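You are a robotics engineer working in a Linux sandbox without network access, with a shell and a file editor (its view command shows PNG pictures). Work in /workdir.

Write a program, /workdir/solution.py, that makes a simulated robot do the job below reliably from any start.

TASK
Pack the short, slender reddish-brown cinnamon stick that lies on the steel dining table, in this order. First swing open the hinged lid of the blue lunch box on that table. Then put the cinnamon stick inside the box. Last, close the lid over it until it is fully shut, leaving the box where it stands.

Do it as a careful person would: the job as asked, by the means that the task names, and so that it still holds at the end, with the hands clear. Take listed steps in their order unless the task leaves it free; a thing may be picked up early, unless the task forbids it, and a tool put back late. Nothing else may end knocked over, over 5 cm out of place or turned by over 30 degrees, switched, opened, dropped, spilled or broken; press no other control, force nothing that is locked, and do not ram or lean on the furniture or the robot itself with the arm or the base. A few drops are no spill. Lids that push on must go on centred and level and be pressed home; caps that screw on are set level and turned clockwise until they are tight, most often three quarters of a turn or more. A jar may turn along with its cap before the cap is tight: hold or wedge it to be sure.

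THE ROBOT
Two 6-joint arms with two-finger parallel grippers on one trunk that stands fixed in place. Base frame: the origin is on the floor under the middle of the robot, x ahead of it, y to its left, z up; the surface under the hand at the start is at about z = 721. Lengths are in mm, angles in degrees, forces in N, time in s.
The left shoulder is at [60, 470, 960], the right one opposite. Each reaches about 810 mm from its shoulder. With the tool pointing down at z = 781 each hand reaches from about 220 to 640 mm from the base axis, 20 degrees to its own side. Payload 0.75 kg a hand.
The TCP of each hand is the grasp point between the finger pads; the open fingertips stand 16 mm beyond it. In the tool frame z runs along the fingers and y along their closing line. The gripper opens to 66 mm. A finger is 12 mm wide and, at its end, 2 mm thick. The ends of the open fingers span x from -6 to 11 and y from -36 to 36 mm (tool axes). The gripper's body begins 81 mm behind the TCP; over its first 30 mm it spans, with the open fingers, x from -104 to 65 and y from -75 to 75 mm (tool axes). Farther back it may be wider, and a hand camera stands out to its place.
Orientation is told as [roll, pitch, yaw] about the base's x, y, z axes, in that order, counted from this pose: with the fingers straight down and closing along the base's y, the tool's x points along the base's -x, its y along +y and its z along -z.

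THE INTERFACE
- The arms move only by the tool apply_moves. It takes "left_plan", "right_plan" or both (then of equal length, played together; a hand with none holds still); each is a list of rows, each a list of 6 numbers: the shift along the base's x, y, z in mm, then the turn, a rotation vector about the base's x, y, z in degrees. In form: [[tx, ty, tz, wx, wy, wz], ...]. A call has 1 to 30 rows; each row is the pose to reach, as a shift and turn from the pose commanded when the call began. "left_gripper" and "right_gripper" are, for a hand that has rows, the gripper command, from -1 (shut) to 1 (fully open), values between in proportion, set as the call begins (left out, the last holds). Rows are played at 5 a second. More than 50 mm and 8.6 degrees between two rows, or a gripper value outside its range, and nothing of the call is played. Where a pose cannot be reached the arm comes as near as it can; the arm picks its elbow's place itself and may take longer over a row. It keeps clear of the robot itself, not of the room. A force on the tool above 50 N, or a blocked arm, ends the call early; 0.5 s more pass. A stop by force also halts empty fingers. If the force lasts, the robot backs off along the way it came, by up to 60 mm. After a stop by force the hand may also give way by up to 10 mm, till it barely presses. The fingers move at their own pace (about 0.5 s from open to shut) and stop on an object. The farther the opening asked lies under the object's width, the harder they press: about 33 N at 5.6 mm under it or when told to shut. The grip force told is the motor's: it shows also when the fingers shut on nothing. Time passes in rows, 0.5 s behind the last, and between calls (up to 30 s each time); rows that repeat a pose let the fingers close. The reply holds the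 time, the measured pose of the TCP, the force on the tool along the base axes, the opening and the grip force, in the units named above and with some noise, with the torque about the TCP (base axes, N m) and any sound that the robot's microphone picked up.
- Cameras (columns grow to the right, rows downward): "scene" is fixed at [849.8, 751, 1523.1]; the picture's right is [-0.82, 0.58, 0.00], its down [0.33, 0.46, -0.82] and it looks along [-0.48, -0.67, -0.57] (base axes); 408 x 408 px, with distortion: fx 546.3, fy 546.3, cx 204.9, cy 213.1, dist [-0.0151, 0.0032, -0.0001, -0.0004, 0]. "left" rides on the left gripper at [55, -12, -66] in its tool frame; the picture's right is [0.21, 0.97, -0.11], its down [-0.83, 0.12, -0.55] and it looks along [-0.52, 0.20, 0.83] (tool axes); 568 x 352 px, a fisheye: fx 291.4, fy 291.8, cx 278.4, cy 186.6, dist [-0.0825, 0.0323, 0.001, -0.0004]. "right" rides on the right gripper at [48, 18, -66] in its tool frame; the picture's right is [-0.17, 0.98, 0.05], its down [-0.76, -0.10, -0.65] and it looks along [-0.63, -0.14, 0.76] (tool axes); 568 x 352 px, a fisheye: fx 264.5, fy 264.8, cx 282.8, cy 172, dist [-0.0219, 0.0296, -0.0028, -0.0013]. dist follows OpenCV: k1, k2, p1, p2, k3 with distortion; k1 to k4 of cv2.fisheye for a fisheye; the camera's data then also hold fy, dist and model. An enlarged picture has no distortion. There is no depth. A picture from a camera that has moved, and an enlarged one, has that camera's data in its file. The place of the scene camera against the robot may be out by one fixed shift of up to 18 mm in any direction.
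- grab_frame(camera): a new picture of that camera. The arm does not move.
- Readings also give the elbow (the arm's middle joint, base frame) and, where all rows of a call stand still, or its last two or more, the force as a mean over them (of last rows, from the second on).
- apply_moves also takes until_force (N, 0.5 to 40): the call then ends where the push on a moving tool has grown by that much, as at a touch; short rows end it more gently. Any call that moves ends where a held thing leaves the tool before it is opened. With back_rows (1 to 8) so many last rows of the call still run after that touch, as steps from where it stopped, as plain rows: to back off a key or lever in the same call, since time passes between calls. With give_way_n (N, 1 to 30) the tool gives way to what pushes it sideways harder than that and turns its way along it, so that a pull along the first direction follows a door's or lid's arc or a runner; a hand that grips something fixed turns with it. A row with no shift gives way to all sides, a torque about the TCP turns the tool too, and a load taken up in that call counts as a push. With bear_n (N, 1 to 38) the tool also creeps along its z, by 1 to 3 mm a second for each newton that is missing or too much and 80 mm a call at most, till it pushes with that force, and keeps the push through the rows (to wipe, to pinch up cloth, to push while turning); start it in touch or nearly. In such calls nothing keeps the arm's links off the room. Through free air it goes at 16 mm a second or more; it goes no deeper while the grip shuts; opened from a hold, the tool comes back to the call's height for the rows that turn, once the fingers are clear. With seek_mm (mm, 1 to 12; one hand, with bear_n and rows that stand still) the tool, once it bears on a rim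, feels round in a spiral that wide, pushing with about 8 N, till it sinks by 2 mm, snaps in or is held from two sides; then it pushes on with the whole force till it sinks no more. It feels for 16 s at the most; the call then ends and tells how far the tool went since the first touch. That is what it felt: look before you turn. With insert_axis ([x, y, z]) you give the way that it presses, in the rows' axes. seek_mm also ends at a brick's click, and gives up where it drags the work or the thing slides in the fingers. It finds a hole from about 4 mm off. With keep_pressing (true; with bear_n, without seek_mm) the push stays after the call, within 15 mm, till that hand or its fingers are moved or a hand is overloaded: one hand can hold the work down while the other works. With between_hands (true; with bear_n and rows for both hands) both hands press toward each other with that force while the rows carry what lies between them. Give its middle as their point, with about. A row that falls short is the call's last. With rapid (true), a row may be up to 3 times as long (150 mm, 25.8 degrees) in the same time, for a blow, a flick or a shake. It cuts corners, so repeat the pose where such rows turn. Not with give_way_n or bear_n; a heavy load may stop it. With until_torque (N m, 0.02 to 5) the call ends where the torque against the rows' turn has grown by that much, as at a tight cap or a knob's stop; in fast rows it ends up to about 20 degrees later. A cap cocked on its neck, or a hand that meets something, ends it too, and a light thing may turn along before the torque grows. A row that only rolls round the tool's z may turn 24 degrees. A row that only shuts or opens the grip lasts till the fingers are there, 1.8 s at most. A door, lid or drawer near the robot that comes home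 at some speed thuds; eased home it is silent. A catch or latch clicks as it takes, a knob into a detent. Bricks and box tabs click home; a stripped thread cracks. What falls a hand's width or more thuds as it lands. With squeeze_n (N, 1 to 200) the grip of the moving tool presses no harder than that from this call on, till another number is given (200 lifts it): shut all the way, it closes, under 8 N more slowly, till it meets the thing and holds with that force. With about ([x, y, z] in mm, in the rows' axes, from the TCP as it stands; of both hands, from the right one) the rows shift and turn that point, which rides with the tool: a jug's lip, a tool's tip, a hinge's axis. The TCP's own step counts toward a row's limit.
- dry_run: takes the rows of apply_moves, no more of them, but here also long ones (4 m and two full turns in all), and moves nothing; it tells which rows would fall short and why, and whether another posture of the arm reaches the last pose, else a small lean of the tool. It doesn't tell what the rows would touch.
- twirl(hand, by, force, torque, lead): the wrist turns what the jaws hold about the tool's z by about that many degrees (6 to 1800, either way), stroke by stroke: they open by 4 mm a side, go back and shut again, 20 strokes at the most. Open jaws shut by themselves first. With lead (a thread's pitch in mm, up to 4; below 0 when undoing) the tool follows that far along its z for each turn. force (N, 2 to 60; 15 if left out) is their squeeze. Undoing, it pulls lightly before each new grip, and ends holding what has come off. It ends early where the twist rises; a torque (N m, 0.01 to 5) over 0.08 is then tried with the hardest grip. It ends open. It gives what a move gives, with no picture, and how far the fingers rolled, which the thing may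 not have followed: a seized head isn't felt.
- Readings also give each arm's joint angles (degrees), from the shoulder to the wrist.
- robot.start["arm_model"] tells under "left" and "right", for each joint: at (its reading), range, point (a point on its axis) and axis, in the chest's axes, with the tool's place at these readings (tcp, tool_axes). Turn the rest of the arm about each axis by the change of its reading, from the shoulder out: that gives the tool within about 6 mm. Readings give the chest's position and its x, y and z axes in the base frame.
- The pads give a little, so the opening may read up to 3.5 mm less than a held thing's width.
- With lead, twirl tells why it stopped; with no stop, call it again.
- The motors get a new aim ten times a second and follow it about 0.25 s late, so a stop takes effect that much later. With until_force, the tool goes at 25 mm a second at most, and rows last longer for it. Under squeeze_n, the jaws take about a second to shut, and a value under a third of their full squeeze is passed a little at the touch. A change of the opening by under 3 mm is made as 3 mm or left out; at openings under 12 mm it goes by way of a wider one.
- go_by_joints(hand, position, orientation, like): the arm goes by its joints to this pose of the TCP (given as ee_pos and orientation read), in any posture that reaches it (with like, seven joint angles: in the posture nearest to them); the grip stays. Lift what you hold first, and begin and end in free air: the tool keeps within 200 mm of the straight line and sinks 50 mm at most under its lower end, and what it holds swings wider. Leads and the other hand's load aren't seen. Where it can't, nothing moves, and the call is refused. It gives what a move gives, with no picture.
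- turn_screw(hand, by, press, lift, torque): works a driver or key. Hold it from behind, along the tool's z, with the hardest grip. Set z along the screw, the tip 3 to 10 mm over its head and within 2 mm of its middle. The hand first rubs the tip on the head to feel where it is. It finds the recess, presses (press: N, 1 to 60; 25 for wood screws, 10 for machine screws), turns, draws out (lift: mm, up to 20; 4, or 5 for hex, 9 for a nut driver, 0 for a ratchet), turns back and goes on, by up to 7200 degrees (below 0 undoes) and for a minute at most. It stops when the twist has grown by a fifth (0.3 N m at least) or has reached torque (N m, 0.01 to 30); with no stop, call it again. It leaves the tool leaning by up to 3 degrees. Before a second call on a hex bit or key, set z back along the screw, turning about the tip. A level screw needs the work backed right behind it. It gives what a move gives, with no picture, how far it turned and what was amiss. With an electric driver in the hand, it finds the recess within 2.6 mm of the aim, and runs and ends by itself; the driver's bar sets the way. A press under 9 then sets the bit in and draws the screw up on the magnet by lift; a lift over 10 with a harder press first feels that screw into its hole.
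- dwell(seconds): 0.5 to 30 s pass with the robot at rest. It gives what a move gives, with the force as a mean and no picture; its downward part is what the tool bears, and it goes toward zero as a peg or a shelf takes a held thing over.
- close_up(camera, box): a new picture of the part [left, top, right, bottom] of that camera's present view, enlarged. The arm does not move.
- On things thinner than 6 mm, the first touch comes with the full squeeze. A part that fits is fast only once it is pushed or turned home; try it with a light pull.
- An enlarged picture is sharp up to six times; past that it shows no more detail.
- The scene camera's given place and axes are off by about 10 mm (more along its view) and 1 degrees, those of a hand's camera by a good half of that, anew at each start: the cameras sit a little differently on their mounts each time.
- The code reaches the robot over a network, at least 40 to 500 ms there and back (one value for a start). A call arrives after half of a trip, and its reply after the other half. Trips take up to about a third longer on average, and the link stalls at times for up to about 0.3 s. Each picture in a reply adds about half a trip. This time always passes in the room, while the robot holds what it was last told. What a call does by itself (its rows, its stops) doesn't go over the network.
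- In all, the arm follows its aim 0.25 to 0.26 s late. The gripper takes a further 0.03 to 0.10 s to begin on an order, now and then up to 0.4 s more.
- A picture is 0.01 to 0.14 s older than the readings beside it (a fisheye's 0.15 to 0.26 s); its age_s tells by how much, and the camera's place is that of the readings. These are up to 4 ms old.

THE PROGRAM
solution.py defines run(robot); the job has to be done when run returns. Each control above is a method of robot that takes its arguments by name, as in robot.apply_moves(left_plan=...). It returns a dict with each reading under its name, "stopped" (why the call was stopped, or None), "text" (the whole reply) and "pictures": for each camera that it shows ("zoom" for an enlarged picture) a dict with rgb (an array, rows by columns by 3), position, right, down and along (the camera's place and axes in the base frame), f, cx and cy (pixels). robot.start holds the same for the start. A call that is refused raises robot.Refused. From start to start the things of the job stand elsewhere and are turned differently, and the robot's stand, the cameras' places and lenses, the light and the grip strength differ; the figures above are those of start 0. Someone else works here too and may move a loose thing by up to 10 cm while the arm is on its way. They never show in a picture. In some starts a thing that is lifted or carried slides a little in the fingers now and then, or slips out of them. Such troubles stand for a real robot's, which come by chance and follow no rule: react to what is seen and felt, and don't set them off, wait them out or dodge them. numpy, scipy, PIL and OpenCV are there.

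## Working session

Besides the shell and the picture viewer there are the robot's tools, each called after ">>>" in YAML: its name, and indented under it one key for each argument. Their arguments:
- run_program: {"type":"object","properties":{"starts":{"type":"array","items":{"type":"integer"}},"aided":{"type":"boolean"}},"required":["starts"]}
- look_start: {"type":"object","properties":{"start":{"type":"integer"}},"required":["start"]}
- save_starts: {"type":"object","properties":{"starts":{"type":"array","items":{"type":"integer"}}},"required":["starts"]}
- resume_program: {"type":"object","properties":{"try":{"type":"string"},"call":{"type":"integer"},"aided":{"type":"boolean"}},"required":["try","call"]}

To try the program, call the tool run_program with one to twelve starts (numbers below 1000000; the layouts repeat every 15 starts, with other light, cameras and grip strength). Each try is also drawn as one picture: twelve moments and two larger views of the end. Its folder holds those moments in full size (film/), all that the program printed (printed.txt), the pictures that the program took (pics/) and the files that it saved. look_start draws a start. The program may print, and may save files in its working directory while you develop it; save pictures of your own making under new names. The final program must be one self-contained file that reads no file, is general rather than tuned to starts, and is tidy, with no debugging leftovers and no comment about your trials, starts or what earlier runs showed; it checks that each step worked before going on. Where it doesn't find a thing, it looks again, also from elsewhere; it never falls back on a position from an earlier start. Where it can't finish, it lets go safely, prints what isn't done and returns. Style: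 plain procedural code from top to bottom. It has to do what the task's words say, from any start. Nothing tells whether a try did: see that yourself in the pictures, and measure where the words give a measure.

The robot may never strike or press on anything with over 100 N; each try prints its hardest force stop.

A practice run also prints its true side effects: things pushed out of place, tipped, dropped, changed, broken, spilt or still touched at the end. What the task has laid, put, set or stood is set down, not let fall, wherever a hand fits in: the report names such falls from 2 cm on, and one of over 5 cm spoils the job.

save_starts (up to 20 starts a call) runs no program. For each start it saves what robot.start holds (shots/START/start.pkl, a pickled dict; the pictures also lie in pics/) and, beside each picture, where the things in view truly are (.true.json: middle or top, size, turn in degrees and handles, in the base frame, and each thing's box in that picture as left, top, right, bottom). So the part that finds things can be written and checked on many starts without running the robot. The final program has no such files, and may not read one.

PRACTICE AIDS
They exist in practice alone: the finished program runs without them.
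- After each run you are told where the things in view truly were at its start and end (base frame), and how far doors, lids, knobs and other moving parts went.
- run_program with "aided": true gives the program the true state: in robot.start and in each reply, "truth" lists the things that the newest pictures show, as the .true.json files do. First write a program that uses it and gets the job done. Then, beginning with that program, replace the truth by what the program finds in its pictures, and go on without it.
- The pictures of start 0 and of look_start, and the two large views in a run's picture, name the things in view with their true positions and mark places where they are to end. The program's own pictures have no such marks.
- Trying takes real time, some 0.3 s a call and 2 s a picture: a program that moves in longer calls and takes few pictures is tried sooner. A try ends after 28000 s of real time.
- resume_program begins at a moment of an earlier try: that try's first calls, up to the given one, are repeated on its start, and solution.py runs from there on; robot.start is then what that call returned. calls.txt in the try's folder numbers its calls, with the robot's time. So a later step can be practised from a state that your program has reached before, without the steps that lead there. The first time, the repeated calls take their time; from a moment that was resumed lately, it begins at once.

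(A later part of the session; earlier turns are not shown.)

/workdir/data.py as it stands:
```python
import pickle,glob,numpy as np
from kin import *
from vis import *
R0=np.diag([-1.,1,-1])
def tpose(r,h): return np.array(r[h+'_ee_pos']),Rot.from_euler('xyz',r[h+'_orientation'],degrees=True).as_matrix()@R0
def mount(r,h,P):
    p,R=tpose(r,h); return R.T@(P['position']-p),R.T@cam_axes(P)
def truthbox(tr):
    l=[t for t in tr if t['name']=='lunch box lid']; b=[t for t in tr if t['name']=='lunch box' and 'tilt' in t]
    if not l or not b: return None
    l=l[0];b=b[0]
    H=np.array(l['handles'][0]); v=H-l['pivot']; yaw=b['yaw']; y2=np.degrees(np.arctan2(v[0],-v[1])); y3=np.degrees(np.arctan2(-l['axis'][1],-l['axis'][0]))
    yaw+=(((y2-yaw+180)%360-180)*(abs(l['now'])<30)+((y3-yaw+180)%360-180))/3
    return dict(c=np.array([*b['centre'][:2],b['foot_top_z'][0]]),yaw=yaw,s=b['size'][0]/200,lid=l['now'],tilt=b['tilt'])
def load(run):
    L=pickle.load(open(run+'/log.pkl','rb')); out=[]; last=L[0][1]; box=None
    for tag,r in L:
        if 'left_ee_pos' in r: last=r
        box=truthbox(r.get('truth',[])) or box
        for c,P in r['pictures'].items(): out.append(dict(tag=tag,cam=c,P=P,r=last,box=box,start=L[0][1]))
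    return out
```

```bash
cd /workdir && cat src/c_see.py
```

```text
# ---------------------------------------------------------------- cameras

def camera_axes(picture):
    u, _, vt = np.linalg.svd(np.array([picture["right"], picture["down"], picture["along"]], float).T)
    return u @ vt


def distortion(picture, t):
    k = picture.get("dist", np.zeros(4))
    high = k[2] * t ** 6 + k[3] * t ** 8 if picture.get("model") == "fisheye" else 0
    return 1 + k[0] * t ** 2 + k[1] * t ** 4 + high


def to_pixels(picture, points):
    """Pixels of points given in the camera's axes."""
    r = np.hypot(points[:, 0], points[:, 1]) + 1e-9
    t = np.minimum(np.arctan2(r, points[:, 2]), 1.5)
    if picture.get("model") != "fisheye":
        t = np.tan(t)
    flat = points[:, :2] * (t * distortion(picture, t) / r)[:, None]
    return flat * [picture["f"], picture.get("fy", picture["f"])] + [picture["cx"], picture["cy"]]


def to_rays(picture, pixels):
    flat = (pixels - [picture["cx"], picture["cy"]]) / [picture["f"], picture.get("fy", picture["f"])]
    t = r = np.hypot(*flat.T) + 1e-9
    for _ in range(8):
        t = r / distortion(picture, t)
    if picture.get("model") != "fisheye":
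        t = np.arctan(t)
    return np.c_[flat * (np.sin(t) / r)[:, None], np.cos(t)]


def sample(image, pixels):
    pixels = pixels.astype(np.float32)
    return cv2.remap(image, pixels[..., 0], pixels[..., 1], cv2.INTER_LINEAR, borderMode=cv2.BORDER_REPLICATE)


def make_view(camera, picture):
    """A picture together with its camera's place: in the base frame, or in its hand's frame."""
    view = dict(picture, camera=camera, at=np.array(picture["position"], float), axes=camera_axes(picture),
                smooth=cv2.GaussianBlur(picture["rgb"].astype(np.float32), (0, 0), .8))
    if camera in SIDE:
        position, axes = read_pose(camera)
        view.update(at=axes.T @ (view["at"] - position), axes=axes.T @ view["axes"],
                    joints=read_joints(camera), opening=S.last[camera + "_opening"])
    return view


def take_view(camera):
    return make_view(camera, S.robot.grab_frame(camera=camera)["pictures"][camera])


def zoom_view(view, middle, radius):
    """An enlarged picture of what lies round a point."""
    at, axes = camera_pose(view)
    pixel = to_pixels(view, (middle[None] - at) @ axes)[0]
    size = np.array(view["rgb"].shape[1::-1])
    half = int(np.clip(radius * view["f"] / np.linalg.norm(middle - at), 34, size.min() // 2))
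    pixel = np.clip(pixel, half, size - half).astype(int)
    reply = S.robot.close_up(camera=view["camera"], box=np.r_[pixel - half, pixel + half].tolist())
    return make_view(view["camera"], reply["pictures"]["zoom"])


def mount(view):
    seat = S.seat[view["camera"]]
    return view["at"] + seat[:3], rot(seat[3:]) @ view["axes"]


def camera_pose(view, error=None):
    camera = view["camera"]
    if error is None:
        error = joint_error(camera) if camera in SIDE else S.known[SCENE]
    if camera not in SIDE:
        return view["at"] + error[:3], rot(error[3:]) @ view["axes"]
    position, axes = forward(camera, view["joints"] + error)
    at, turn = mount(view)
    return position + axes @ at, axes @ turn


def seat_camera(views):
    """How a hand's camera truly sits (shift, turn), from the edges of its own dark fingers."""
    view = views[0]
    spots = []
    for side in (1, -1):
        shape = finger(side, view["opening"])
        for a, b, parts in ((4, 0, np.linspace(0, .95, 15)), (0, 1, np.linspace(.2, .8, 8)),
                            (3, 7, np.linspace(.05, 1, 15))):
            spots += [(shape[a] + (shape[b] - shape[a]) * f, shape[b] - shape[a], shape[:8].mean(0)) for f in parts]
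    points, along, inside = np.array(spots).transpose(1, 0, 2)

    def pixels(p, seat):
        return to_pixels(view, (p - view["at"] - seat[:3]) @ rot(seat[3:]) @ view["axes"])

    def outward(seat):
        here = pixels(points, seat)
        normal = unit((pixels(points + along * .01, seat) - here)[:, ::-1] * [1, -1])
        return normal * np.sign(((here - pixels(inside, seat)) * normal).sum(1))[:, None]

    def rise(image, where, step):
        return np.maximum(sample(image, where + step) - sample(image, where - step), 0).max(-1)

    step, grid, best = outward(np.zeros(6))[::2] * 2.5, np.arange(-14, 14.1, .8), -1
    for depth in np.arange(-21, 21.1, 1.5):
        shifts = corners(grid, grid, [depth])
        moved = ((points[::2] - view["at"]) @ view["axes"])[None] - shifts[:, None]
        where = to_pixels(view, moved.reshape(-1, 3)).reshape(len(shifts), -1, 2)
        score = np.mean([np.sqrt(rise(v["smooth"], where, step) / (sample(v["smooth"], where - step).max(-1) + 25))
                         for v in views], 0).clip(0, 1).mean(1)
        if score.max() > best:
            best, seat = score.max(), np.r_[view["axes"] @ shifts[score.argmax()], 0, 0, 0]
    for reach in (6, 3):
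        normal, steps = outward(seat), np.arange(-reach, reach + .1, .25)
        where = pixels(points, seat)[:, None] + normal[:, None] * steps[:, None]
        score = sum(np.sqrt(rise(v["smooth"], where, normal[:, None] * 1.2)) for v in views)
        edge = where[np.arange(len(where)), score.argmax(1)]
        seat = least_squares(lambda s: np.r_[((pixels(points, s) - edge) * normal).sum(1), s[:3] / 8, s[3:] * 3],
                             seat, loss="cauchy").x
    return seat


# ---------------------------------------------------------------- seeing the box

def silhouette(solid):
    """Outline corners of a convex solid in camera axes, and the inward normals of their cone."""
    rays = unit(solid)
    middle = unit(rays.mean(0))
    for _ in range(20):
        if (rays @ middle).min() > .1:
            break
        middle = unit(middle + .15 * rays[(rays @ middle).argmin()])
    across = np.cross(middle, [.3, 1, .1])
    flat = np.c_[rays @ across, rays @ np.cross(middle, across)] / np.maximum(rays @ middle, 1e-3)[:, None]
    order = cv2.convexHull(flat.astype(np.float32) * 1000, returnPoints=False)[:, 0]
    normals = unit(np.cross(rays[order], np.roll(rays[order], -1, 0)))
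    return order, normals * np.sign(normals @ rays.mean(0))[:, None]


def covered(points, solid, margin=0.0):
    return (unit(points) @ silhouette(solid)[1].T).min(1) > -margin


def in_sight(view, points, margin):
    """Which points (camera axes) lie well within the picture and clear of the fingers."""
    size = np.array(view["rgb"].shape[1::-1])
    pixels = to_pixels(view, points)
    seen = ((pixels > 6) & (pixels < size - 7)).all(1) & (points[:, 2] > 0)
    if view.get("model") == "fisheye":
        seen &= np.linalg.norm(pixels - size / 2, axis=1) < .475 * size[0]
    if view["camera"] in SIDE:
        at, axes = mount(view)
        for side in (1, -1):
            seen &= ~covered(points, (finger(side, view["opening"]) - at) @ axes, margin / view["f"])
    return seen


def blue_mask(view):
    red, green, blue = view["smooth"].transpose(2, 0, 1)
    return (blue > 1.3 * red + 6) & (blue > 1.1 * green + 2)


def blue_edge(view, pixels, normals, reach):
    """Along each normal: how far off the blue ends, and how plainly."""
    steps = np.arange(-reach, reach + .01, max(.25, reach / 40))
    line = pixels[:, None] + normals[:, None] * steps[:, None]
    deep, inner, outer, far = (sample(view["smooth"], line + normals[:, None] * k) for k in (-3.3, -1.3, 1.3, 3.3))
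    blue_in, blue_out = deep[..., 2] - deep[..., 0], far[..., 2] - far[..., 0]
    contrast = np.linalg.norm(inner - outer, axis=-1)
    score = (np.sqrt(contrast) * np.clip((blue_in - blue_out) / (np.abs(blue_in) + 10), 0, .6)
             * np.clip(blue_in / (deep[..., 2] + 10) * 5, 0, 1))
    near = np.abs(steps - steps[score.argmax(1)][:, None]) <= 2
    return steps[(contrast * near).argmax(1)], score.max(1)


def outline(view, parts, index, margin):
    """Spots on the free outline of one part: weights of the corners, pixels, outward normals."""
    solid = parts[index]
    first, planes = silhouette(solid)
    second, far, rays = np.roll(first, -1), np.linalg.norm(solid, axis=1), unit(solid)
    lengths = np.linalg.norm(rays[second] - rays[first], axis=1) * view["f"]
    starts = np.r_[0, np.cumsum(lengths)]
    spots = np.arange(.1, starts[-1], 4)
    k = np.searchsorted(starts, spots) - 1
    f = (spots - starts[k]) / lengths[k]
    f = f * far[first[k]] / (f * far[first[k]] + (1 - f) * far[second[k]])
    pick = np.eye(len(solid), sum(map(len, parts)), sum(map(len, parts[:index])))
    weights = pick[first[k]] * (1 - f)[:, None] + pick[second[k]] * f[:, None]
    points = weights @ np.concatenate(parts)
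    pixels = to_pixels(view, points)
    normals = unit((to_pixels(view, points + np.cross(planes[k], points) * 1e-3) - pixels)[:, ::-1] * [1, -1])
    normals *= np.sign((normals * (to_pixels(view, points - planes[k] * .1) - pixels)).sum(1))[:, None]
    free = in_sight(view, points, margin)
    for other in parts[:index] + parts[index + 1:]:
        free &= ~covered(points, other, (1 if index > 1 else -.3) / view["f"])
    return weights[free], pixels[free], normals[free]


def parts_in_view(view, box, error=None):
    at, axes = camera_pose(view, error)
    return [(part - at) @ axes for part in box_parts(box)]


def doubt(indices, spread):
    S.spread[indices, indices] += np.square(spread)


def fit_box(view, reach=40):
    """Update the estimate from the box's outline in one view. Tells whether it matched."""
    camera = view["camera"]
    prior, spread = S.known.copy(), S.spread.copy()
    every = np.eye(len(prior))
    if camera in SIDE:
        passing = PASSING[camera]
        prior[passing], spread[passing], spread[:, passing] = 0, 0, 0
        spread[passing, passing] = np.square(PASSING_SPREAD)
        used = np.r_[every[BOX], every[LASTING[camera]] + every[passing]]
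    else:
        used = np.r_[every[BOX], every[SCENE]]
    known, firmness = prior.copy(), np.linalg.inv(spread)
    for radius in [r for r in (40, 40, 25, 15, 10, 6, 4, 3, 3) if r <= reach]:
        state = used @ known
        parts = parts_in_view(view, state[:6], state[6:])
        found = [outline(view, parts, k, 5 + radius / 2) for k in range(2 if radius > 6 else len(parts))]
        weights, pixels, normals = (np.concatenate(column) for column in zip(*found))
        if len(pixels) < 30:
            return False
        offset, score = blue_edge(view, pixels, normals, radius)
        edge = pixels + normals * offset[:, None]

        def misses(s):
            points = weights @ np.concatenate(parts_in_view(view, s[:6], s[6:]))
            return ((to_pixels(view, points) - edge) * normals).sum(1)

        slope = np.array([misses(state + e * 1e-3) + offset for e in np.eye(12)]).T * 1e3 @ used
        for slack in (.5, .25, .2, .2):
            miss = misses(used @ known)
            trust = (score > .8) / (1 + (miss / (radius * slack)) ** 2) / max(1.5, radius / 2) ** 2
            total = firmness + slope.T * trust @ slope
            known -= np.linalg.solve(total, slope.T @ (trust * miss) + firmness @ (known - prior))
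    S.match = np.mean((score > .8) & (np.abs(miss) < 1.5))
    if S.match < .5:
        return False
    S.known, S.spread = known, np.linalg.inv(total)
    return True


def overlap(view, mask, boxes):
    """For each guess at the box: how well its silhouette agrees with a mask (0 to 1)."""
    rows, columns = np.mgrid[2:mask.shape[0]:4, 2:mask.shape[1]:4].reshape(2, -1)
    rays = to_rays(view, np.c_[columns, rows])
    seen = in_sight(view, rays, 3)
    rays, blue, scores = rays[seen], mask[rows, columns][seen], []
    for box in boxes:
        body, lid = parts_in_view(view, box)[:2]
        inside = covered(rays, body) | covered(rays, lid)
        scores.append((inside & blue).sum() / max((inside | blue).sum(), 1))
    return np.array(scores)


def spot_box(view, yaws):
    """Search a whole view for the box, and start its place anew from there."""
    count, labels, stats, middles = cv2.connectedComponentsWithStats(
        cv2.morphologyEx(blue_mask(view).astype(np.uint8), cv2.MORPH_OPEN, np.ones((3, 3))))
    at, axes = camera_pose(view)
    best, found = .55, None
    for k in [k for k in range(1, count) if stats[k, cv2.CC_STAT_AREA] > 600]:
        box = S.known[BOX]
        ray = axes @ to_rays(view, middles[k:k + 1])[0]
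        box[:2] = (at + ray * (box[2] + 35 - at[2]) / min(ray[2], -.05))[:2]
        if not (150 < box[0] < 760 and abs(box[1]) < 500):
            continue
        for change in ("turn", 20, 8, "turn", 4):
            guesses = ([np.r_[box[:3], yaw, box[4:]] for yaw in yaws] if change == "turn" else
                       [box + np.r_[step * change, 0, 0, 0] for step in corners((-1, 0, 1), (-1, 0, 1), [0])])
            scores = overlap(view, labels == k, guesses)
            box = guesses[scores.argmax()]
        if scores.max() > best:
            best, found = scores.max(), box
    if found is None:
        return False
    before = S.known.copy(), S.spread.copy()
    S.known[BOX] = found
    doubt([0, 1, 3], [40, 40, 10])
    if fit_box(view, 15 if view["camera"] == "scene" else 25):
        return True
    S.known, S.spread = before
    return False


def front_evidence(view):
    """Above zero where the long wall in view bears what it is supposed to: the lip and flap, or the hinges."""
    box = S.known[BOX]
    at, axes = camera_pose(view)
    side = np.sign((at - box[:3]) @ rot(Z, box[3]) @ Y)
    if side * unit(at - from_box([0, 66 * side, 42], box)) @ rot(Z, box[3]) @ Y < .3:
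        return 0.0
    strengths = []
    for shapes, mirror in (((LIP, FLAP), -side), ((KNUCKLE, KNUCKLE * [-1, 1, 1]), side)):
        parts = [(from_box(shape * [1, mirror, 1], box) - at) @ axes for shape in shapes]
        _, pixels, normals = (np.concatenate(c) for c in zip(*[outline(view, parts, k, 5) for k in (0, 1)]))
        if len(pixels) < 15:
            return 0.0
        line = sample(view["smooth"], pixels[:, None] + normals[:, None] * np.arange(-3, 4)[:, None]).sum(-1)
        strengths.append(np.log(np.abs(line[:, 2:] - line[:, :-2]).max(1) + 2).mean())
    return side * (strengths[1] - strengths[0])
```

```bash
cd /workdir && cat lib0.py lib1.py lib2.py
```

```text
import numpy as np, pickle, cv2
from scipy.spatial.transform import Rotation as Rot
R0=np.diag([-1.,1.,-1.]); UP=np.array([0,0,1.])
def unit(v): v=np.asarray(v,float); return v/np.linalg.norm(v)
class S: pass
LOG=[]; 
def log(*a):
    with open('log.txt','a') as f: print(*a,file=f)
def init(robot):
    S.robot=robot; S.last=robot.start; LOG.append(('start',robot.start))
def pose(h):
    r=S.last
    return np.array(r[h+'_ee_pos'],float), Rot.from_euler('xyz',r[h+'_orientation'],degrees=True).as_matrix()@R0
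def tool(z,x):
    z=unit(z); x=unit(x-(x@z)*z); return np.column_stack([x,np.cross(z,x),z])
def T(name,r=None):
    for t in (r or S.last).get('truth',[]):
        if t['name']==name and ('tilt' in t or 'pivot' in t): return t
def rep(h,tag):
    r=S.last; l=T('lunch box lid'); b=T('lunch box')
    log(tag,'t',r['time_s'],r[h+'_ee_pos'],r[h+'_orientation'],'F',r[h+'_force'],'op',r[h+'_opening'],'stop',r['stopped'],'lid',l and l['now'],'box',b and (b['centre'],b['yaw'],b.get('tilt')),r.get('sound',''))
PLAY=np.array([.18,1.0,.42,.3,.25,.1])
S.b={'left':np.zeros(6),'right':np.zeros(6)}
def J(h): return ik(h,*pose(h),np.delete(S.last[h+'_joint angles'],2))
def path(h,poses,tag='',**kw):
    q0=q=J(h); b=S.b[h]; p0,Ra=fk(h,q+b); rows=[]
    for p,R in poses:
        q1=ik(h,p,R,q); b=np.clip(b+10*(q1-q),-PLAY,PLAY); q=q1; p,R=fk(h,q+b)
        rows.append([*map(float,p-p0),*map(float,Rot.from_matrix(R@Ra.T).as_rotvec(degrees=True))])
    if 'grip' in kw: kw[h+'_gripper']=kw.pop('grip')
    S.last=S.robot.apply_moves(**{h+'_plan':rows},**kw); LOG.append((tag,S.last)); rep(h,tag)
    S.b[h]=np.where(np.abs(J(h)-q0)>0.15,np.sign(b)*PLAY,np.clip(q+b-J(h),-PLAY,PLAY))
    return S.last
def go(h,p,R=None,step=25,tag='',hold=0,fix=0,**kw):
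    while True:
        p0,Ra=pose(h); p=np.asarray(p,float)
        if R is None: R=Ra
        w=Rot.from_matrix(R@Ra.T).as_rotvec()
        n=int(max(1,np.ceil(np.linalg.norm(p-p0)/step),np.ceil(np.degrees(np.linalg.norm(w))/5)))
        ps=[(p0+(p-p0)*k/n,Rot.from_rotvec(w*k/n).as_matrix()@Ra) for k in list(range(1,n+1))+[n]*hold]
        r=path(h,ps[:30],tag,**kw)
        if n<=30 or r['stopped']: 
            p1,R1=pose(h); log('    err',np.round(p1-p,1),np.round(Rot.from_matrix(R1@R.T).as_rotvec(degrees=True),1),J(h).round())
            if fix and not r['stopped'] and np.linalg.norm(p1-p)>1.5: fix-=1; continue
            return r
def Rp(d,th): d=unit(d); th=np.radians(th); return tool(d*np.cos(th)-UP*np.sin(th),-d*np.sin(th)-UP*np.cos(th))
def zoom(cam,c,h,tag='zoom'):
    P=S.scene=getattr(S,'scene',None) or S.robot.start['pictures'].get('scene') or grab('scene')['pictures']['scene']
    d=np.array(c)-P['position']
    z=d@P['along']; u=P['cx']+P['f']*(d@P['right'])/z; v=P['cy']+P['f']*(d@P['down'])/z; w=h*P['f']/z
    r=S.robot.close_up(camera='scene',box=[int(max(0,u-w)),int(max(0,v-w)),int(min(408,u+w)),int(min(408,v+w))]); LOG.append((tag,r)); return r
def grab(cam,tag='grab'):
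    r=S.robot.grab_frame(camera=cam); LOG.append((tag,r)); return r
def save(): pickle.dump(LOG,open('log.pkl','wb'))
def project(P,pts):
    d=(np.atleast_2d(pts)-P['position'])@np.array([P['right'],P['down'],P['along']]).T
    k=P.get('dist',np.zeros(5)); r=np.hypot(d[:,0],d[:,1])+1e-9
    if P.get('model')=='fisheye':
        t=np.arctan2(r,d[:,2]); g=t*(1+k[0]*t**2+k[1]*t**4+k[2]*t**6+k[3]*t**8)/r
    else:
        t=r/d[:,2]; g=(1+k[0]*t**2+k[1]*t**4)/d[:,2]
    return np.c_[P['cx']+P['f']*g*d[:,0],P['cy']+P.get('fy',P['f'])*g*d[:,1]]
def hzoom(h,c,w):
    P=grab(h)['pictures'][h]; u,v=project(P,c)[0]
    r=S.robot.close_up(camera=h,box=[int(max(0,u-w)),int(max(0,v-w)),int(min(568,u+w)),int(min(352,v+w))]); LOG.append(('hzoom',r)); return r
def goj(h,p,R,tag='j',**kw):
    q0=J(h); q1=ik(h,p,R); n=2
    while True:
        ps=[fk(h,q0+(q1-q0)*k/n) for k in range(n+1)]
        if all(np.linalg.norm(a[0]-b[0])<30 and Rot.from_matrix(a[1]@b[1].T).magnitude()<.1 for a,b in zip(ps,ps[1:])) and np.abs(q1-q0).max()/n<8: break
        n+=1
    for k in range(1,n+1,30): r=path(h,ps[k:k+30],tag,**kw)
    return r
def rep(h,tag):
    r=S.last; l=T('lunch box lid'); b=T('lunch box')
    log(tag,np.round(r[h+'_ee_pos']),'F',np.round(r[h+'_force']),'op',r[h+'_opening'],r['stopped'] or '','lid',l and (l['now'],l['handles'][0][2]),'box',b and (b['centre'],b['yaw'],b.get('tilt')),[v for k,v in r.items() if 'sound' in k or 'hear' in k] or '')
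def frame():
    l=T('lunch box lid'); b=T('lunch box')
    H=np.array(l['handles'][0]); n=unit(np.cross(UP,l['axis'])); a=np.cross(UP,n); V=np.array(l['pivot'])
    return H,n,a,V
S.d={'left':np.zeros(6),'right':np.zeros(6)}
DD={499:([-0.7,-0.7,0.6,1.2,0.4,-1.8],[1.5,-0.8,0.7,-2.7,-1.9,1.1]),460:([1.4,.1,-.8,-3.6,.4,-.9],[-.8,-1.9,2.4,2.7,-2.3,-5.3]),502:([-1.1,-.5,0,2.4,.5,-1.5],[-1.7,-1.8,2.3,4.5,-.9,-3.6]),459:([.4,.3,-1.2,-1.3,1.3,2.8],[.4,-.8,.7,-.5,-1,-2.4])}
def known():
    x=T('lunch box')['centre']; k=min(DD,key=lambda k:abs(k-x[0])+(k==459)*(x[1]>0)*9+(k==460)*(x[1]<0)*9); S.d=dict(zip(SIDE,map(np.array,DD[k])))
    for h in SIDE: S.d[h][2]+=.35
rawpose=pose
def J(h): return ik(h,*rawpose(h),np.delete(S.last[h+'_joint angles'],2))+S.d[h]
def pose(h): return fk(h,J(h))
def path(h,poses,tag='',**kw):
    q0=q=J(h); b=S.b[h]; d=S.d[h]; p0,Ra=fk(h,q+b-d); rows=[]
    for p,R in poses:
        q1=ik(h,p,R,q); b=np.clip(b+10*(q1-q),-PLAY,PLAY); q=q1; p,R=fk(h,q+b-d)
        rows.append([*map(float,p-p0),*map(float,Rot.from_matrix(R@Ra.T).as_rotvec(degrees=True))])
    if 'grip' in kw: kw[h+'_gripper']=kw.pop('grip')
    S.last=S.robot.apply_moves(**{h+'_plan':rows},**kw); LOG.append((tag,S.last)); rep(h,tag)
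    S.b[h]=np.where(np.abs(J(h)-q0)>0.15,np.sign(b)*PLAY,np.clip(q+b-J(h),-PLAY,PLAY))
    return S.last
def raw(h,rows,tag='',**kw):
    if 'grip' in kw: kw[h+'_gripper']=kw.pop('grip')
    S.last=S.robot.apply_moves(**{h+'_plan':[[float(v) for v in (list(r)+[0,0,0])[:6]] for r in rows]},**kw); LOG.append((tag,S.last)); rep(h,tag)
def rep(h,tag):
    r=S.last; l=T('lunch box lid'); b=T('lunch box'); o='left' if h=='right' else 'right'
    snd=[x for x in r['text'].split('\n') if 'sound' in x.lower() or 'heard' in x.lower() or 'click' in x]
    log(tag,np.round(pose(h)[0]).astype(int),'F',np.round(r[h+'_force']).astype(int),'op',r[h+'_opening'],'|',np.round(pose(o)[0]).astype(int),np.round(r[o+'_force']).astype(int),(r['stopped'] or '')[:40],'lid',l and (l['now'],l['handles'][0][2]),b and (np.int32(b['centre']).tolist(),b['yaw'],b.get('tilt')),*snd)
def best(h,p,R):
    q=ik(h,p,R); q2=ik(h,p,R,q*[1,1,1,0,-1,0]+[0,0,0,(q[3]+360)%360-180,0,(q[5]+360)%360-180])
    return min((q,q2),key=lambda q:max(abs(q[3]),abs(q[5]))+140*(q[4]<0))
def goj(h,p,R,tag='j',q1=None,**kw):
    q0=J(h); q1=ik(h,p,R,best(h,p,R) if q1 is None else q1); n=2
    while True:
        ps=[fk(h,q0+(q1-q0)*k/n) for k in range(n+1)]
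        if all(np.linalg.norm(a[0]-b[0])<30 and Rot.from_matrix(a[1]@b[1].T).magnitude()<.1 for a,b in zip(ps,ps[1:])) and np.abs(q1-q0).max()/n<8: break
        n+=1
    for k in range(1,n+1,30): r=path(h,ps[k:k+30],tag,**kw)
    log('   q',q1.round(),J(h).round())
    return r
STIFF=np.array([2.6,4,4,1.3,1.5,.3])
def jac(h,q,at):
    p,R=fk(h,q); p=p+R@at
    return np.array([(lambda a,B:a+B@at-p)(*fk(h,q+e)) for e in np.eye(6)*.01])/np.radians(.01)/1000
S.aim={}; S.load={h:np.zeros(6) for h in SIDE}
def drive(plans,tag='',**kw):
    for h,steps in plans.items():
        q=S.aim.get(h,J(h)); b=S.b[h]; d=S.d[h]; p0,Ra=fk(h,q+b+S.load[h]-d); rows=[]
        for p,R,F,at in steps:
            q1=ik(h,p,R,q); b=np.clip(b+10*(q1-q),-PLAY,PLAY); q=q1; S.load[h]=jac(h,q,at)@F/STIFF; p,R=fk(h,q+b+S.load[h]-d)
            rows.append([*map(float,p-p0),*map(float,Rot.from_matrix(R@Ra.T).as_rotvec(degrees=True))])
        kw[h+'_plan']=rows; S.aim[h]=q; S.b[h]=b
    S.last=S.robot.apply_moves(**kw); LOG.append((tag,S.last)); rep(h,tag); log('     dq',*[(J(h)-S.aim[h]).round(1) for h in S.aim],(pose(h)[0]-fk(h,S.aim[h])[0]).round(1))
def rep(h,tag):
    r=S.last; l=T('lunch box lid'); b=T('lunch box'); o='left' if h=='right' else 'right'
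    if tag=='j': return
    snd=[x for x in r['text'].split('\n') if 'sound' in x.lower() or 'heard' in x.lower() or 'click' in x]
    log(tag,np.round(pose(h)[0]).astype(int),'F',np.round(r[h+'_force']).astype(int),'M',r[h+'_wrist_torque'],'op',r[h+'_opening'],'|',np.round(pose(o)[0]).astype(int),np.round(r[o+'_force']).astype(int),(r['stopped'] or '')[:60],'lid',l and (l['now'],l['handles'][0][2]),b and (np.int32(b['centre']).tolist(),b['yaw'],b.get('tilt')),*snd)
```

```bash
cd /workdir && cat e21.py; echo ------; cat e22.py; echo -----; cat e23.py; echo ----; cat t_see.py; echo; cat kin.py
```

```text
def run(robot):
    init(robot); known()
    try:
        H,n,a,V=frame(); b=T('lunch box'); tz=b['foot_top_z'][0]; sc=b['size'][0]/200; C=np.r_[b['centre'][:2],tz]
        h='right' if n[1]<0 else 'left'; s=SIDE[h]; o='left' if h=='right' else 'right'
        e=a*np.sign(-a[0]); op=32
        Rb=Rp(n,32)@rot(Z,-90*s); lo=np.sign(-Rb[2,1]); cb=np.array([3.4,31.5*lo,16])
        tb=C-n*(64.6*sc-1)+e*30*sc+UP*33; pb=tb-Rb@cb
        goj(o,pb+UP*80-n*40,Rb,grip=1); goj(o,pb-n*20+UP*8,Rb); go(o,pb,Rb,step=4)
        P=C+n*(65.8*sc+1)+e*34*sc+UP*40*sc; ca=np.array([-1.25,0,16]); d=-n
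        sg=np.sign(np.cross(d,e)[2])
        def at(r,dz=0,push=0):
            R=rot(d,r*sg)@Rp(d,28); return P+UP*dz+d*push-R@ca,R
        pa,R=at(38)
        goj(h,pa-d*50+UP*100,R,grip=op/33-1); goj(h,pa-d*25+UP*4,R); go(h,pa+d*3,R,step=4)
        def both(ks,r,tag,dz=0): drive({o:[(pb,Rb,-d*k-UP*k*.35,cb) for k in ks],h:[(*at(r,dz,3),d*k-UP*k*.2,ca) for k in ks]},tag)
        both((3,6,9,12),38,'pre')
        drive({h:[(*at(k,0,3),d*12-UP*2.4,ca) for k in np.arange(36.5,25.9,-1.5)]},f'r')
        both(np.linspace(14,32,8),26,'squeeze')
        drive({h:[(*at(k,0,3),d*32-UP*6.4,ca) for k in np.arange(24.5,7.9,-1.5)]},f'r')
        for r in range(7,-7,-1):
            drive({h:[(*at(r,0,3),d*32-UP*6.4,ca)]},f'r{r}')
        both(np.linspace(28,0,8),r,'ease',5)
        drive({h:[(*at(r,5,k),d*0,ca) for k in range(0,-30,-3)]},f'back')
        S.last=robot.dwell(seconds=2); rep(h,'dwell'); grab(h)
        zoom('scene',H-n*60,150)
    finally: save()
------
def run(robot):
    init(robot)
    try:
        S.last=robot.dwell(seconds=.5); known()
        H,n,a,V=frame(); b=T('lunch box'); tz=b['foot_top_z'][0]; sc=b['size'][0]/200; C=np.r_[b['centre'][:2],tz]
        h='right'; o='left'; s=-1; d=-n
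        p,R=pose(o); go(o,p-n*30,R,step=8); goj(o,p-n*130+UP*150,R)
        p,R=pose(h); go(h,p+n*30+UP*50,R)
        R0_=Rp(rot(Z,-20)@d,18)@rot(Z,-90*s); lo=np.sign(-R0_[2,1]); op=50; c=np.array([3.4,(op/2-1.5)*lo,16]); ax=np.cross(n,UP)
        def at(ang,depth,k=.45):
            R=rot(ax,ang*k)@R0_; return V+rot(ax,ang)@(n*(133.3*sc-depth)-UP*3)-X*15-R@c,R
        goj(h,at(1.5,-30)[0]+UP*20,R0_,grip=op/33-1); go(h,*at(1.5,-20),fix=2,step=8); grab(h)
        go(h,*at(1.5,2),step=4); grab(h)
        path(h,[at(x,np.interp(x,[8,15],[2,14])) for x in np.linspace(3,15,9)],'15'); grab(h)
        for a0 in range(15,105,15):
            path(h,[at(x,14) for x in np.linspace(a0+3,a0+15,5)],str(a0+15))
        grab(h); zoom('scene',V+UP*40,150)
        for a0 in range(105,15,-15):
            path(h,[at(x,14) for x in np.linspace(a0-3,a0-15,5)],str(a0-15))
        S.last=robot.dwell(seconds=2); rep(h,'dwell')
        path(h,[at(x,4+(x-1.5)*.7) for x in np.linspace(13,2,9)],'2'); go(h,*at(2,-25),step=5)
        p,R=pose(h); go(h,p+UP*90+n*20,R)
        R=Rp(rot(Z,-45)@d,80); t=C+n*47*sc+UP*68.5*sc; p=t-R[:,2]*16
        goj(h,p+UP*40,R,grip=-1); go(h,p+UP*5,R,step=6)
        for f in range(5,45,5):
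            drive({h:[(p+UP*3,R,-UP*k,np.array([0,0,16])) for k in (f-2.5,f)]},f'f{f}'); log(S.last['text'][:200] if 'click' in S.last['text'] else '')
        drive({h:[(p+UP*3,R,-UP*k,np.array([0,0,16])) for k in (30,20,10,0)]+[(p+UP*k,R,UP*0,np.array([0,0,16])) for k in (10,20,40)]},'up')
        zoom('scene',H-n*60,150)
    finally: save()
-----
def run(robot):
    init(robot)
    try:
        h='left'; p0,Ra=pose(h)
        def dry(ps):
            rows=[[*map(float,p-p0),*map(float,Rot.from_matrix(R@Ra.T).as_rotvec(degrees=True))] for p,R in ps]
            return robot.dry_run(left_plan=rows)['text']
        for th in (28,34,40,50,60):
            R=Rp(X,th)
            log(th,dry([(np.array([460,140,900]),R)]+[(np.array([x,140,765])-R[:,2]*16,R) for x in range(460,230,-10)])[:420])
        for az in (0,90,-90,175):
            R=Rp(rot(Z,az)@X,90)
            log('down',az,dry([(np.array([360,140,900]),R)]+[(np.array([x,140,722])-R[:,2]*16,R) for x in range(360,180,-10)])[:420])
    finally: save()
----
import glob,pickle,json,sys,time
exec(open('src/a_head.py').read()+open('src/c_see.py').read())
from data import truthbox
def reset(st):
    S.last=st; S.known=np.zeros(36); S.known[[2,4]]=721,1.05; S.spread=np.diag(np.square(BOX_SPREAD+SCENE_SPREAD+LASTING_SPREAD*2+PASSING_SPREAD*2)); S.seat={}
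def err(b):
    k=S.known; return np.r_[k[:3]-b['c'],(k[3]-b['yaw']+90)%180-90,(k[4]-b['s'])*100,k[5]].round(1)
def flip(b): return 1 if abs((S.known[3]-b['yaw']+180)%360-180)<90 else -1
if __name__=='__main__':
  for k in range(20):
    st=pickle.load(open(f'shots/{k}/start.pkl','rb')); reset(st)
    b=truthbox(sum([json.load(open(f))['things'] for f in glob.glob(f'shots/{k}/pics/*.true.json')],[]))
    v=make_view('scene',st['pictures']['scene']); t=time.time(); ok=spot_box(v,range(0,180,10)); t=time.time()-t
    if not b: print(k,ok,S.known[:6].round(1)); continue
    out=[k,ok,round(S.match,2),err(b),front_votes(v)*flip(b)]
    for h in SIDE:
        v=make_view(h,st['pictures'][h]); S.seat[h]=seat_camera([v]); S.match=0; ok=fit_box(v); out+=['|',round(S.match,2),ok and front_votes(v)*flip(b)]
    print(*out,err(b))
def overlay(v):
    I=v['rgb'].copy(); parts=parts_in_view(v,S.known[BOX])
    for k in range(5):
        _,px,nr=outline(v,parts,k,5)
        if not len(px): continue
        o,sc=blue_edge(v,px,nr,3)
        for u,a,s in zip(px,o,sc): cv2.circle(I,tuple(np.int32(u.round())),0,(0,255,0) if abs(a)<1.5 and s>.8 else (255,0,0),-1)
    return I

import numpy as np
from scipy.spatial.transform import Rotation as Rot
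SIDE={'left':1,'right':-1}
def rot(axis,deg): return Rot.from_rotvec(np.radians(deg)*np.asarray(axis,float)).as_matrix()
X,Y,Z=np.eye(3)
L1,L2,L3,BEND=305.9,299.8,199.85,11.24
def fk(h,q):
    s=SIDE[h]
    B=rot(Z,-s*q[0])@rot(Y,q[1]); e=np.array([60,470*s,960])+B@rot(Y,BEND)@Z*L1
    C=B@rot(Y,q[2]); w=e+C@Z*L2
    D=C@rot(Z,-s*q[3])@rot(Y,q[4])@rot(Z,-s*q[5])
    return w+D@Z*L3,D
def ik(h,p,R,near=None):
    s=SIDE[h]; w=p-R[:,2]*L3-[60,470*s,960]; d=np.linalg.norm(w)
    if d>=L1+L2: return None
    az=np.degrees(np.arctan2(w[1],w[0]))
    q1=np.degrees(np.arccos(w[2]/d)-np.arccos((L1*L1+d*d-L2*L2)/(2*L1*d)))-BEND
    q2=180-np.degrees(np.arccos((L1*L1+L2*L2-d*d)/(2*L1*L2)))+BEND
    a,b,c=Rot.from_matrix((rot(Z,az)@rot(Y,q1+q2)).T@R).as_euler('ZYZ',degrees=True)
    sols=[(np.array([-s*az,q1,q2,-s*(a+k),b*(1-k/90),-s*(c+k)])+180)%360-180 for k in (0,180)]
    return sols[0] if near is None else min(sols,key=lambda q:np.abs(q-near).max())
```

```bash
cd /workdir && cat runs/031_start11/log.txt | cut -c1-260; ls runs; ls runs/031_start11 runs/031_start11/*/; echo; cat runs/032_start11/log.txt | cut -c1-220 | head -70
```

```text
   q [ 29.  37.  92.  78.  49. 153.] [ 29.  37.  93.  78.  48. 154.]
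   q [ 31.  48.  88.  86.  47. 145.] [ 31.  48.  88.  85.  47. 145.]
 [464  39 786] F [-11  10   8] M [-0.08, 0.08, -0.37] op 66.1 | [ 314 -163 1084] [7 8 8]  lid (-0.0, 768.0) ([499, -23, 740], 0.0, 0)
    err [-0.5 -0.3 -1.3] [-0.1  0.3 -0. ] [ 33.  51.  84.  86.  46. 147.]
   q [ 16.  45.  84.  72.  78. -86.] [ 16.  45.  85.  72.  78. -86.]
   q [ 19.  59.  78.  76.  74. -93.] [ 19.  59.  78.  76.  74. -93.]
 [ 469 -103  764] F [-17  -9   9] M [0.16, 0.08, 0.36] op 31.8 | [464  39 786] [-12  10   7]  lid (-0.0, 768.0) ([499, -23, 740], 0.0, 0)
    err [ 1.  -0.1 -1.2] [ 0.2 -0.5  0.1] [ 22.  62.  74.  77.  72. -91.]
pre [ 463 -101  762] F [ 17  -4 -10] M [-0.02, -0.02, 0.19] op 32.2 | [463  40 783] [ 8  5 -7]  lid (-0.0, 768.0) ([498, -23, 740], -3.0, 0)
     dq [ 0.1  0.2  0.4  0.3 -0.3 -0.7] [ 0.5  0.2 -0.  -0.5 -0.   0.3] [-4.6  2.5 -2.7]
r [ 465 -101  762] F [ 18  -6 -10] M [0.01, 0.18, 0.47] op 32.2 | [463  40 782] [ 7  7 -5]  lid (0.0, 768.0) ([498, -23, 740], -3.0, 0)
     dq [ 0.1  0.2  0.4 -0.  -0.3 -0.6] [ 0.4  0.5 -0.7 -0.9 -0.   1.2] [-2.1  2.1 -3.6]
squeeze [ 464 -100  762] F [ 10 -27  -4] M [-0.35, 0.0, 0.36] op 32.5 | [463  40 782] [ 9 24 -1]  lid (0.0, 769.0) ([498, -22, 740], -3.0, 0)
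     dq [ 0.1  0.3  0.4 -0.  -0.3 -0.8] [ 0.5  0.3 -0.1 -0.3 -0.4  0.4] [-2.9  2.7 -3.3]
r [ 467 -102  768] F [ 20 -24  -7] M [0.07, 0.24, 0.41] op 32.2 | [462  40 782] [12 21 -4]  lid (-0.0, 768.0) ([500, -20, 740], 0.0, 0)
     dq [ 0.1  0.3  0.4 -0.1 -0.3 -0.5] [-0.1  0.3 -0.8 -0.3  0.5  1.3] [2.1 1.1 1.3]
r7 [ 467 -102  768] F [ 19 -23  -6] M [0.05, 0.19, 0.45] op 32.2 | [462  40 782] [13 21 -3]  lid (-0.0, 768.0) ([500, -20, 740], 0.0, 0)
     dq [ 0.1  0.3  0.4 -0.1 -0.3 -0.5] [-0.   0.2 -0.8 -0.6  0.3  1.5] [2.3 1.1 1.6]
r6 [ 467 -102  768] F [ 19 -24  -7] M [0.06, 0.25, 0.46] op 32.2 | [462  40 782] [13 22 -3]  lid (-0.0, 768.0) ([500, -20, 740], 0.0, 0)
     dq [ 0.1  0.3  0.4 -0.1 -0.3 -0.5] [-0.1  0.2 -0.8 -0.3  0.4  1.4] [2.4 1.  1.8]
r5 [ 468 -102  769] F [ 20 -24  -7] M [0.06, 0.22, 0.45] op 32.2 | [462  40 782] [11 21 -1]  lid (-0.0, 768.0) ([500, -20, 740], 0.0, 0)
     dq [ 0.1  0.3  0.4 -0.1 -0.3 -0.5] [-0.1  0.2 -1.1 -0.8  0.4  1.8] [3.  1.3 2.2]
r4 [ 467 -102  769] F [ 17 -23  -6] M [0.2, 0.24, 0.34] op 32.2 | [462  40 782] [13 22 -2]  lid (-0.0, 768.0) ([500, -20, 740], 0.0, 0)
     dq [ 0.1  0.3  0.4 -0.1 -0.3 -0.5] [-0.1  0.2 -0.7 -0.   0.4  0.9] [2.9 1.2 2.5]
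r3 [ 467 -102  769] F [ 19 -24  -5] M [0.14, 0.36, 0.4] op 32.2 | [462  40 782] [13 22 -2]  lid (0.0, 769.0) ([500, -20, 740], 0.0, 0)
     dq [ 0.1  0.3  0.4 -0.1 -0.3 -0.5] [-0.1  0.2 -1.  -0.7  0.4  2.1] [3.  1.1 2.6]
r2 [ 467 -102  769] F [ 20 -24  -7] M [0.17, 0.48, 0.45] op 31.8 | [462  40 782] [12 20 -2]  lid (0.1, 769.0) ([500, -20, 740], 0.0, 0)
     dq [ 0.1  0.3  0.4 -0.1 -0.3 -0.5] [-0.1  0.  -0.7 -0.5  0.2  2.4] [2.7 0.9 2.5]
r1 [ 467 -102  769] F [ 17 -24  -5] M [-0.2, 0.56, 0.27] op 32.2 | [462  40 782] [11 22 -2]  lid (0.1, 769.0) ([500, -20, 741], 0.0, 0)
     dq [ 0.1  0.3  0.4 -0.1 -0.3 -0.5] [-0.2  0.2 -0.9 -0.5  0.6  2.5] [3.  1.  2.7]
r0 [ 467 -102  769] F [ 19 -24  -6] M [0.27, 0.81, 0.59] op 32.2 | [462  40 782] [12 21 -3]  lid (0.1, 769.0) ([500, -20, 741], 0.0, 0)
     dq [ 0.1  0.3  0.4 -0.1 -0.3 -0.5] [-0.2  0.2 -0.9 -0.6  0.7  3.2] [2.7 0.8 2.8]
r-1 [ 466 -102  770] F [ 17 -25  -5] M [0.27, 0.87, 0.63] op 32.2 | [462  40 782] [12 21 -3]  lid (0.1, 770.0) ([500, -20, 742], 0.0, 1)
     dq [ 0.2  0.3  0.5 -0.  -0.4 -0.5] [-0.2  0.1 -0.8 -0.4  0.8  3.3] [2.4 0.7 3.4]
r-2 [ 466 -103  770] F [ 18 -26  -5] M [0.19, 0.93, 0.59] op 32.2 | [462  40 782] [12 21 -2]  lid (0.2, 771.0) ([500, -20, 742], 0.0, 1)
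     dq [ 0.2  0.3  0.5 -0.  -0.4 -0.5] [-0.3  0.2 -1.1 -1.   1.1  3.7] [2.5 0.7 3.6]
r-3 [ 466 -103  771] F [ 16 -28  -3] M [0.21, 0.82, 0.73] op 32.2 | [462  40 781] [13 23 -3]  lid (0.5, 772.0) ([500, -20, 742], 0.0, 1)
     dq [ 0.2  0.3  0.4 -0.1 -0.3 -0.4] [-0.3 -0.  -1.  -1.2  0.8  3.5] [2.7 0.6 4.3]
r-4 [ 467 -102  770] F [ 17 -25  -7] M [0.17, 0.02, 0.38] op 32.2 | [461  40 781] [ 6 24 -2]  lid (3.6, 779.0) ([500, -20, 741], 0.0, 1)
     dq [ 0.2  0.3  0.6 -0.1 -0.3 -0.3] [-0.2  0.  -0.9 -1.   0.6  0.8] [2.9 1.1 4. ]
r-5 [ 467 -102  769] F [ 18 -25  -6] M [0.0, -0.09, 0.5] op 31.8 | [460  40 781] [ 7 24 -2]  lid (2.6, 775.0) ([499, -20, 741], 0.0, 0)
     dq [ 0.3  0.3  0.5 -0.2 -0.3 -0.3] [-0.2  0.2 -0.9 -0.8  0.4  0.3] [3.  0.7 2.2]
r-6 [ 466 -103  768] F [ 18 -25  -6] M [0.06, -0.08, 0.49] op 32.2 | [460  40 781] [ 8 24 -3]  lid (2.6, 775.0) ([499, -20, 741], 0.0, 0)
     dq [ 0.3  0.3  0.5 -0.2 -0.3 -0.3] [-0.1  0.1 -0.8 -0.9  0.   0.6] [2.8 0.5 1.4]
ease [ 462 -103  768] F [ 13   6 -12] M [0.16, 0.04, 0.2] op 31.8 | [462  42 781] [ 3 -3 -8]  lid (2.6, 775.0) ([496, -21, 740], 0.0, 0)
     dq [ 0.   0.3  0.7  0.  -0.2 -0.3] [ 0.1  0.3 -0.6 -1.7 -0.4  1.2] [-1.3  0.4 -3.5]
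back [ 463 -133  770] F [ 13   6 -12] M [-0.33, -0.05, -0.34] op 31.8 | [462  42 781] [ 3 -3 -8]  lid (2.6, 775.0) ([496, -21, 740], 0.0, 0)
     dq [-0.   0.2  0.7  0.  -0.2 -0.4] [-0.   0.2 -0.7 -1.6 -0.1  1.2] [-0.1 -0.1 -1.8]
dwell [ 463 -133  770] F [ 13   6 -11] M [-0.33, -0.05, -0.32] op 31.8 | [462  42 781] [ 3 -4 -8]  lid (2.6, 775.0) ([496, -21, 740], 0.0, 0)
002_start15
002_start18
002_start19
002_start3
003_start11
004_start11
004_start4
005_start11
006_start3
007_start11
008_start0
008_start11
009_start11
010_start0
010_start11
010_start5
010_start8
011_start15
011_start6
012_start11
013_start11
014_start11
015_start11
016_start11
017_start11
018_start11
019_start11
020_start11
021_start11
022_start11
023_start11
024_start11
025_start11
026_start11
027_start11
028_start11
029_start11
030_start11
031_start11
032_start11
033_start11
034_start6
runs/031_start11:
calls.txt
film
film.png
log.pkl
log.txt
pics
printed.txt
solution.py

runs/031_start11/film/:
00_0s.png
01_7s.png
02_12s.png
03_12s.png
04_17s.png
05_23s.png
06_30s.png
07_35s.png
08_40s.png
09_40s.png
10_47s.png
11_50s.png

runs/031_start11/pics/:
000_left.json
000_left.png
000_right.json
000_right.png
000_scene.json
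000_scene.png
037_right.json
037_right.png
038_zoom.json
038_zoom.png

 [466  70 790] F [ 13  -9 -11] M [0.35, -0.18, 0.19] op 66.1 | [ 463 -133  770] [ 13   6 -12]  lid (2.6, 775.0) ([496, -21, 740], 0.0, 0)
    err [ 4.1 -1.3  8.9] [-0.7 -0.6  0.6] [ 30.  48.  90.  87.  47. 142.]
   q [ 18.  24. 101.  70.  59. 156.] [ 18.  25.  99.  69.  60. 157.]
 [ 466 -162  827] F [ 14   6 -10] M [-0.27, -0.13, -0.3] op 31.8 | [465 170 935] [15 -7 -7]  lid (2.6, 775.0) ([496, -21, 740], 0.0, 0)
    err [2.8 1.7 7.8] [ 0.4 -1.  -0. ] [  18.   39.  103.   87.   55. -143.]
   q [ 20.  50.  90.  93.  64. 132.] [ 20.  50.  90.  92.  63. 133.]
 [ 492 -116  794] F [-14  -7   8] M [0.21, 0.06, 0.34] op 50.0 | [465 170 935] [16 -7 -7]  lid (2.6, 775.0) ([496, -21, 740], 0.0, 0)
    err [-0.8 -1.1  0. ] [-0.4  0.2  0.2] [ 21.  53.  88.  93.  62. 132.]
 [492 -92 792] F [-13  -7   8] M [0.16, 0.02, 0.35] op 50.0 | [465 170 935] [15 -7 -6]  lid (2.6, 775.0) ([496, -19, 740], 0.0, 0)
    err [-0.2 -0.7 -1. ] [ 0.  -0.  -0.4] [ 24.  54.  86.  96.  60. 132.]
15 [493 -74 816] F [-3 -2 -8] M [0.28, 0.14, 0.22] op 50.0 | [465 170 935] [14 -7 -7]  lid (9.3, 791.0) ([496, -9, 740], 1.0, 0)
30 [495 -57 851] F [-2 -2 -9] M [0.19, 0.22, 0.27] op 50.0 | [465 170 935] [16 -7 -7]  lid (24.4, 826.0) ([498, -5, 740], 2.0, 0)
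45 [490 -44 866] F [-2 -2 -8] M [0.1, -0.02, -0.08] op 50.0 | [465 170 935] [15 -7 -6]  lid (32.1, 842.0) ([497, -4, 740], 1.0, 0)
60 [491 -44 868] F [ 5  1 -8] M [0.01, 0.05, 0.06] op 50.0 | [465 170 935] [15 -6 -6]  lid (32.7, 843.0) ([497, -4, 740], 1.0, 0)
```

```bash
cd /workdir && cat data.py; cat shots/11/pics/000_scene.true.json | head -c 3500; python3 -c "
import pickle
s=pickle.load(open('shots/11/start.pkl','rb'))
print(s.keys())
print(s['arm_model']['left'])
"
```

```text
import pickle,glob,numpy as np
from kin import *
from vis import *
R0=np.diag([-1.,1,-1])
def tpose(r,h): return np.array(r[h+'_ee_pos']),Rot.from_euler('xyz',r[h+'_orientation'],degrees=True).as_matrix()@R0
def mount(r,h,P):
    p,R=tpose(r,h); return R.T@(P['position']-p),R.T@cam_axes(P)
def truthbox(tr):
    l=[t for t in tr if t['name']=='lunch box lid']; b=[t for t in tr if t['name']=='lunch box' and 'tilt' in t]
    if not l or not b: return None
    l=l[0];b=b[0]
    H=np.array(l['handles'][0]); v=H-l['pivot']; yaw=b['yaw']; y2=np.degrees(np.arctan2(v[0],-v[1])); y3=np.degrees(np.arctan2(-l['axis'][1],-l['axis'][0]))
    yaw+=(((y2-yaw+180)%360-180)*(abs(l['now'])<30)+((y3-yaw+180)%360-180))/3
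    return dict(c=np.array([*b['centre'][:2],b['foot_top_z'][0]]),yaw=yaw,s=b['size'][0]/200,lid=l['now'],tilt=b['tilt'])
def load(run):
    L=pickle.load(open(run+'/log.pkl','rb')); out=[]; last=L[0][1]; box=None
    for tag,r in L:
        if 'left_ee_pos' in r: last=r
        box=truthbox(r.get('truth',[])) or box
        for c,P in r['pictures'].items(): out.append(dict(tag=tag,cam=c,P=P,r=last,box=box,start=L[0][1]))
    return out
{"time_s": 0.0, "things": [{"name": "lunch box lid", "centre": [499.0, -25.0, 785.0], "handles": [[499.0, -93.0, 768.0]], "moves": "turns", "axis": [-1.0, 0.0, 0.0], "pivot": [499.0, 47.0, 763.0], "now": -0.0, "shut_open": [0.0, 105.0], "box": [158, 260, 245, 373]}, {"name": "cinnamon quill", "centre": [331.0, 141.0, 725.0], "size": [12.0, 56.0, 12.0], "yaw": 64.0, "tilt": 0, "foot_top_z": [719.0, 731.0], "box": [280, 245, 295, 268]}, {"name": "chopstick", "centre": [478.0, 206.0, 722.0], "size": [230.0, 6.0, 6.0], "yaw": -5.0, "tilt": 0, "foot_top_z": [719.0, 725.0], "box": [325, 271, 338, 383]}, {"name": "chopstick", "centre": [474.0, 241.0, 722.0], "size": [230.0, 6.0, 6.0], "yaw": 3.0, "tilt": 0, "foot_top_z": [719.0, 725.0], "box": [334, 269, 370, 382]}, {"name": "used rice bowl", "centre": [433.0, 347.0, 746.0], "size": [112.0, 107.0, 53.0], "yaw": -72.0, "tilt": 0, "foot_top_z": [719.0, 772.0], "box": [380, 263, 413, 318]}, {"name": "lunch box", "centre": [499.0, -23.0, 740.0], "size": [205.0, 135.0, 42.0], "yaw": 0.0, "tilt": 0, "foot_top_z": [719.0, 761.0], "box": [162, 279, 248, 382]}, {"name": "table drawer", "centre": [408.0, 102.0, 622.0], "handles": [[232.0, 91.0, 635.0]], "moves": "slides", "axis": [-1.0, -0.06, 0.0], "now": 0.0, "shut_open": [0.0, 255.0]}]}dict_keys(['stopped', 'text', 'time_s', 'left_ee_pos', 'left_orientation',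 'left_force', 'left_wrist_torque', 'left_opening', 'left_finger_force', 'left_joint angles', 'left_elbow', 'right_ee_pos', 'right_orientation', 'right_force', 'right_wrist_torque', 'right_opening', 'right_finger_force', 'right_joint angles', 'right_elbow', 'chest position', 'chest axes', 'pictures', 'arm_model'])
{'at': [51.52, 15.21, 0.0, 71.3, 0.16, 94.21, 51.44], 'range': [[-175.0, 175.0], [-104.0, 70.0], [0.0, 0.0], [2.0, 178.0], [-175.0, 175.0], [-105.0, 126.0], [-175.0, 175.0]], 'point': [[60.0, 470.0, -48.1], [60.0, 470.0, 0.0], [60.0, 470.0, 0.0], [144.7, 363.4, 273.9], [268.9, 207.1, 286.0], [331.0, 129.0, 292.1], [330.0, 129.8, 187.4]], 'axis': [[0.0, 0.0, -1.0], [0.7828, 0.6222, 0.0], [0.0, 0.0, 0.0], [0.7828, 0.6222, 0.0], [-0.6211, 0.7814, -0.0609], [0.7829, 0.6221, -0.0027], [0.0099, -0.0082, 0.9999]], 'slides': [False, False, False, False, False, False, False], 'tcp': [329.1, 130.6, 92.4], 'tool_axes': [[-1.0, 0.0007, 0.0092], [0.0008, 1.0, 0.0082], [-0.0092, 0.0082, -0.9999]]}
```

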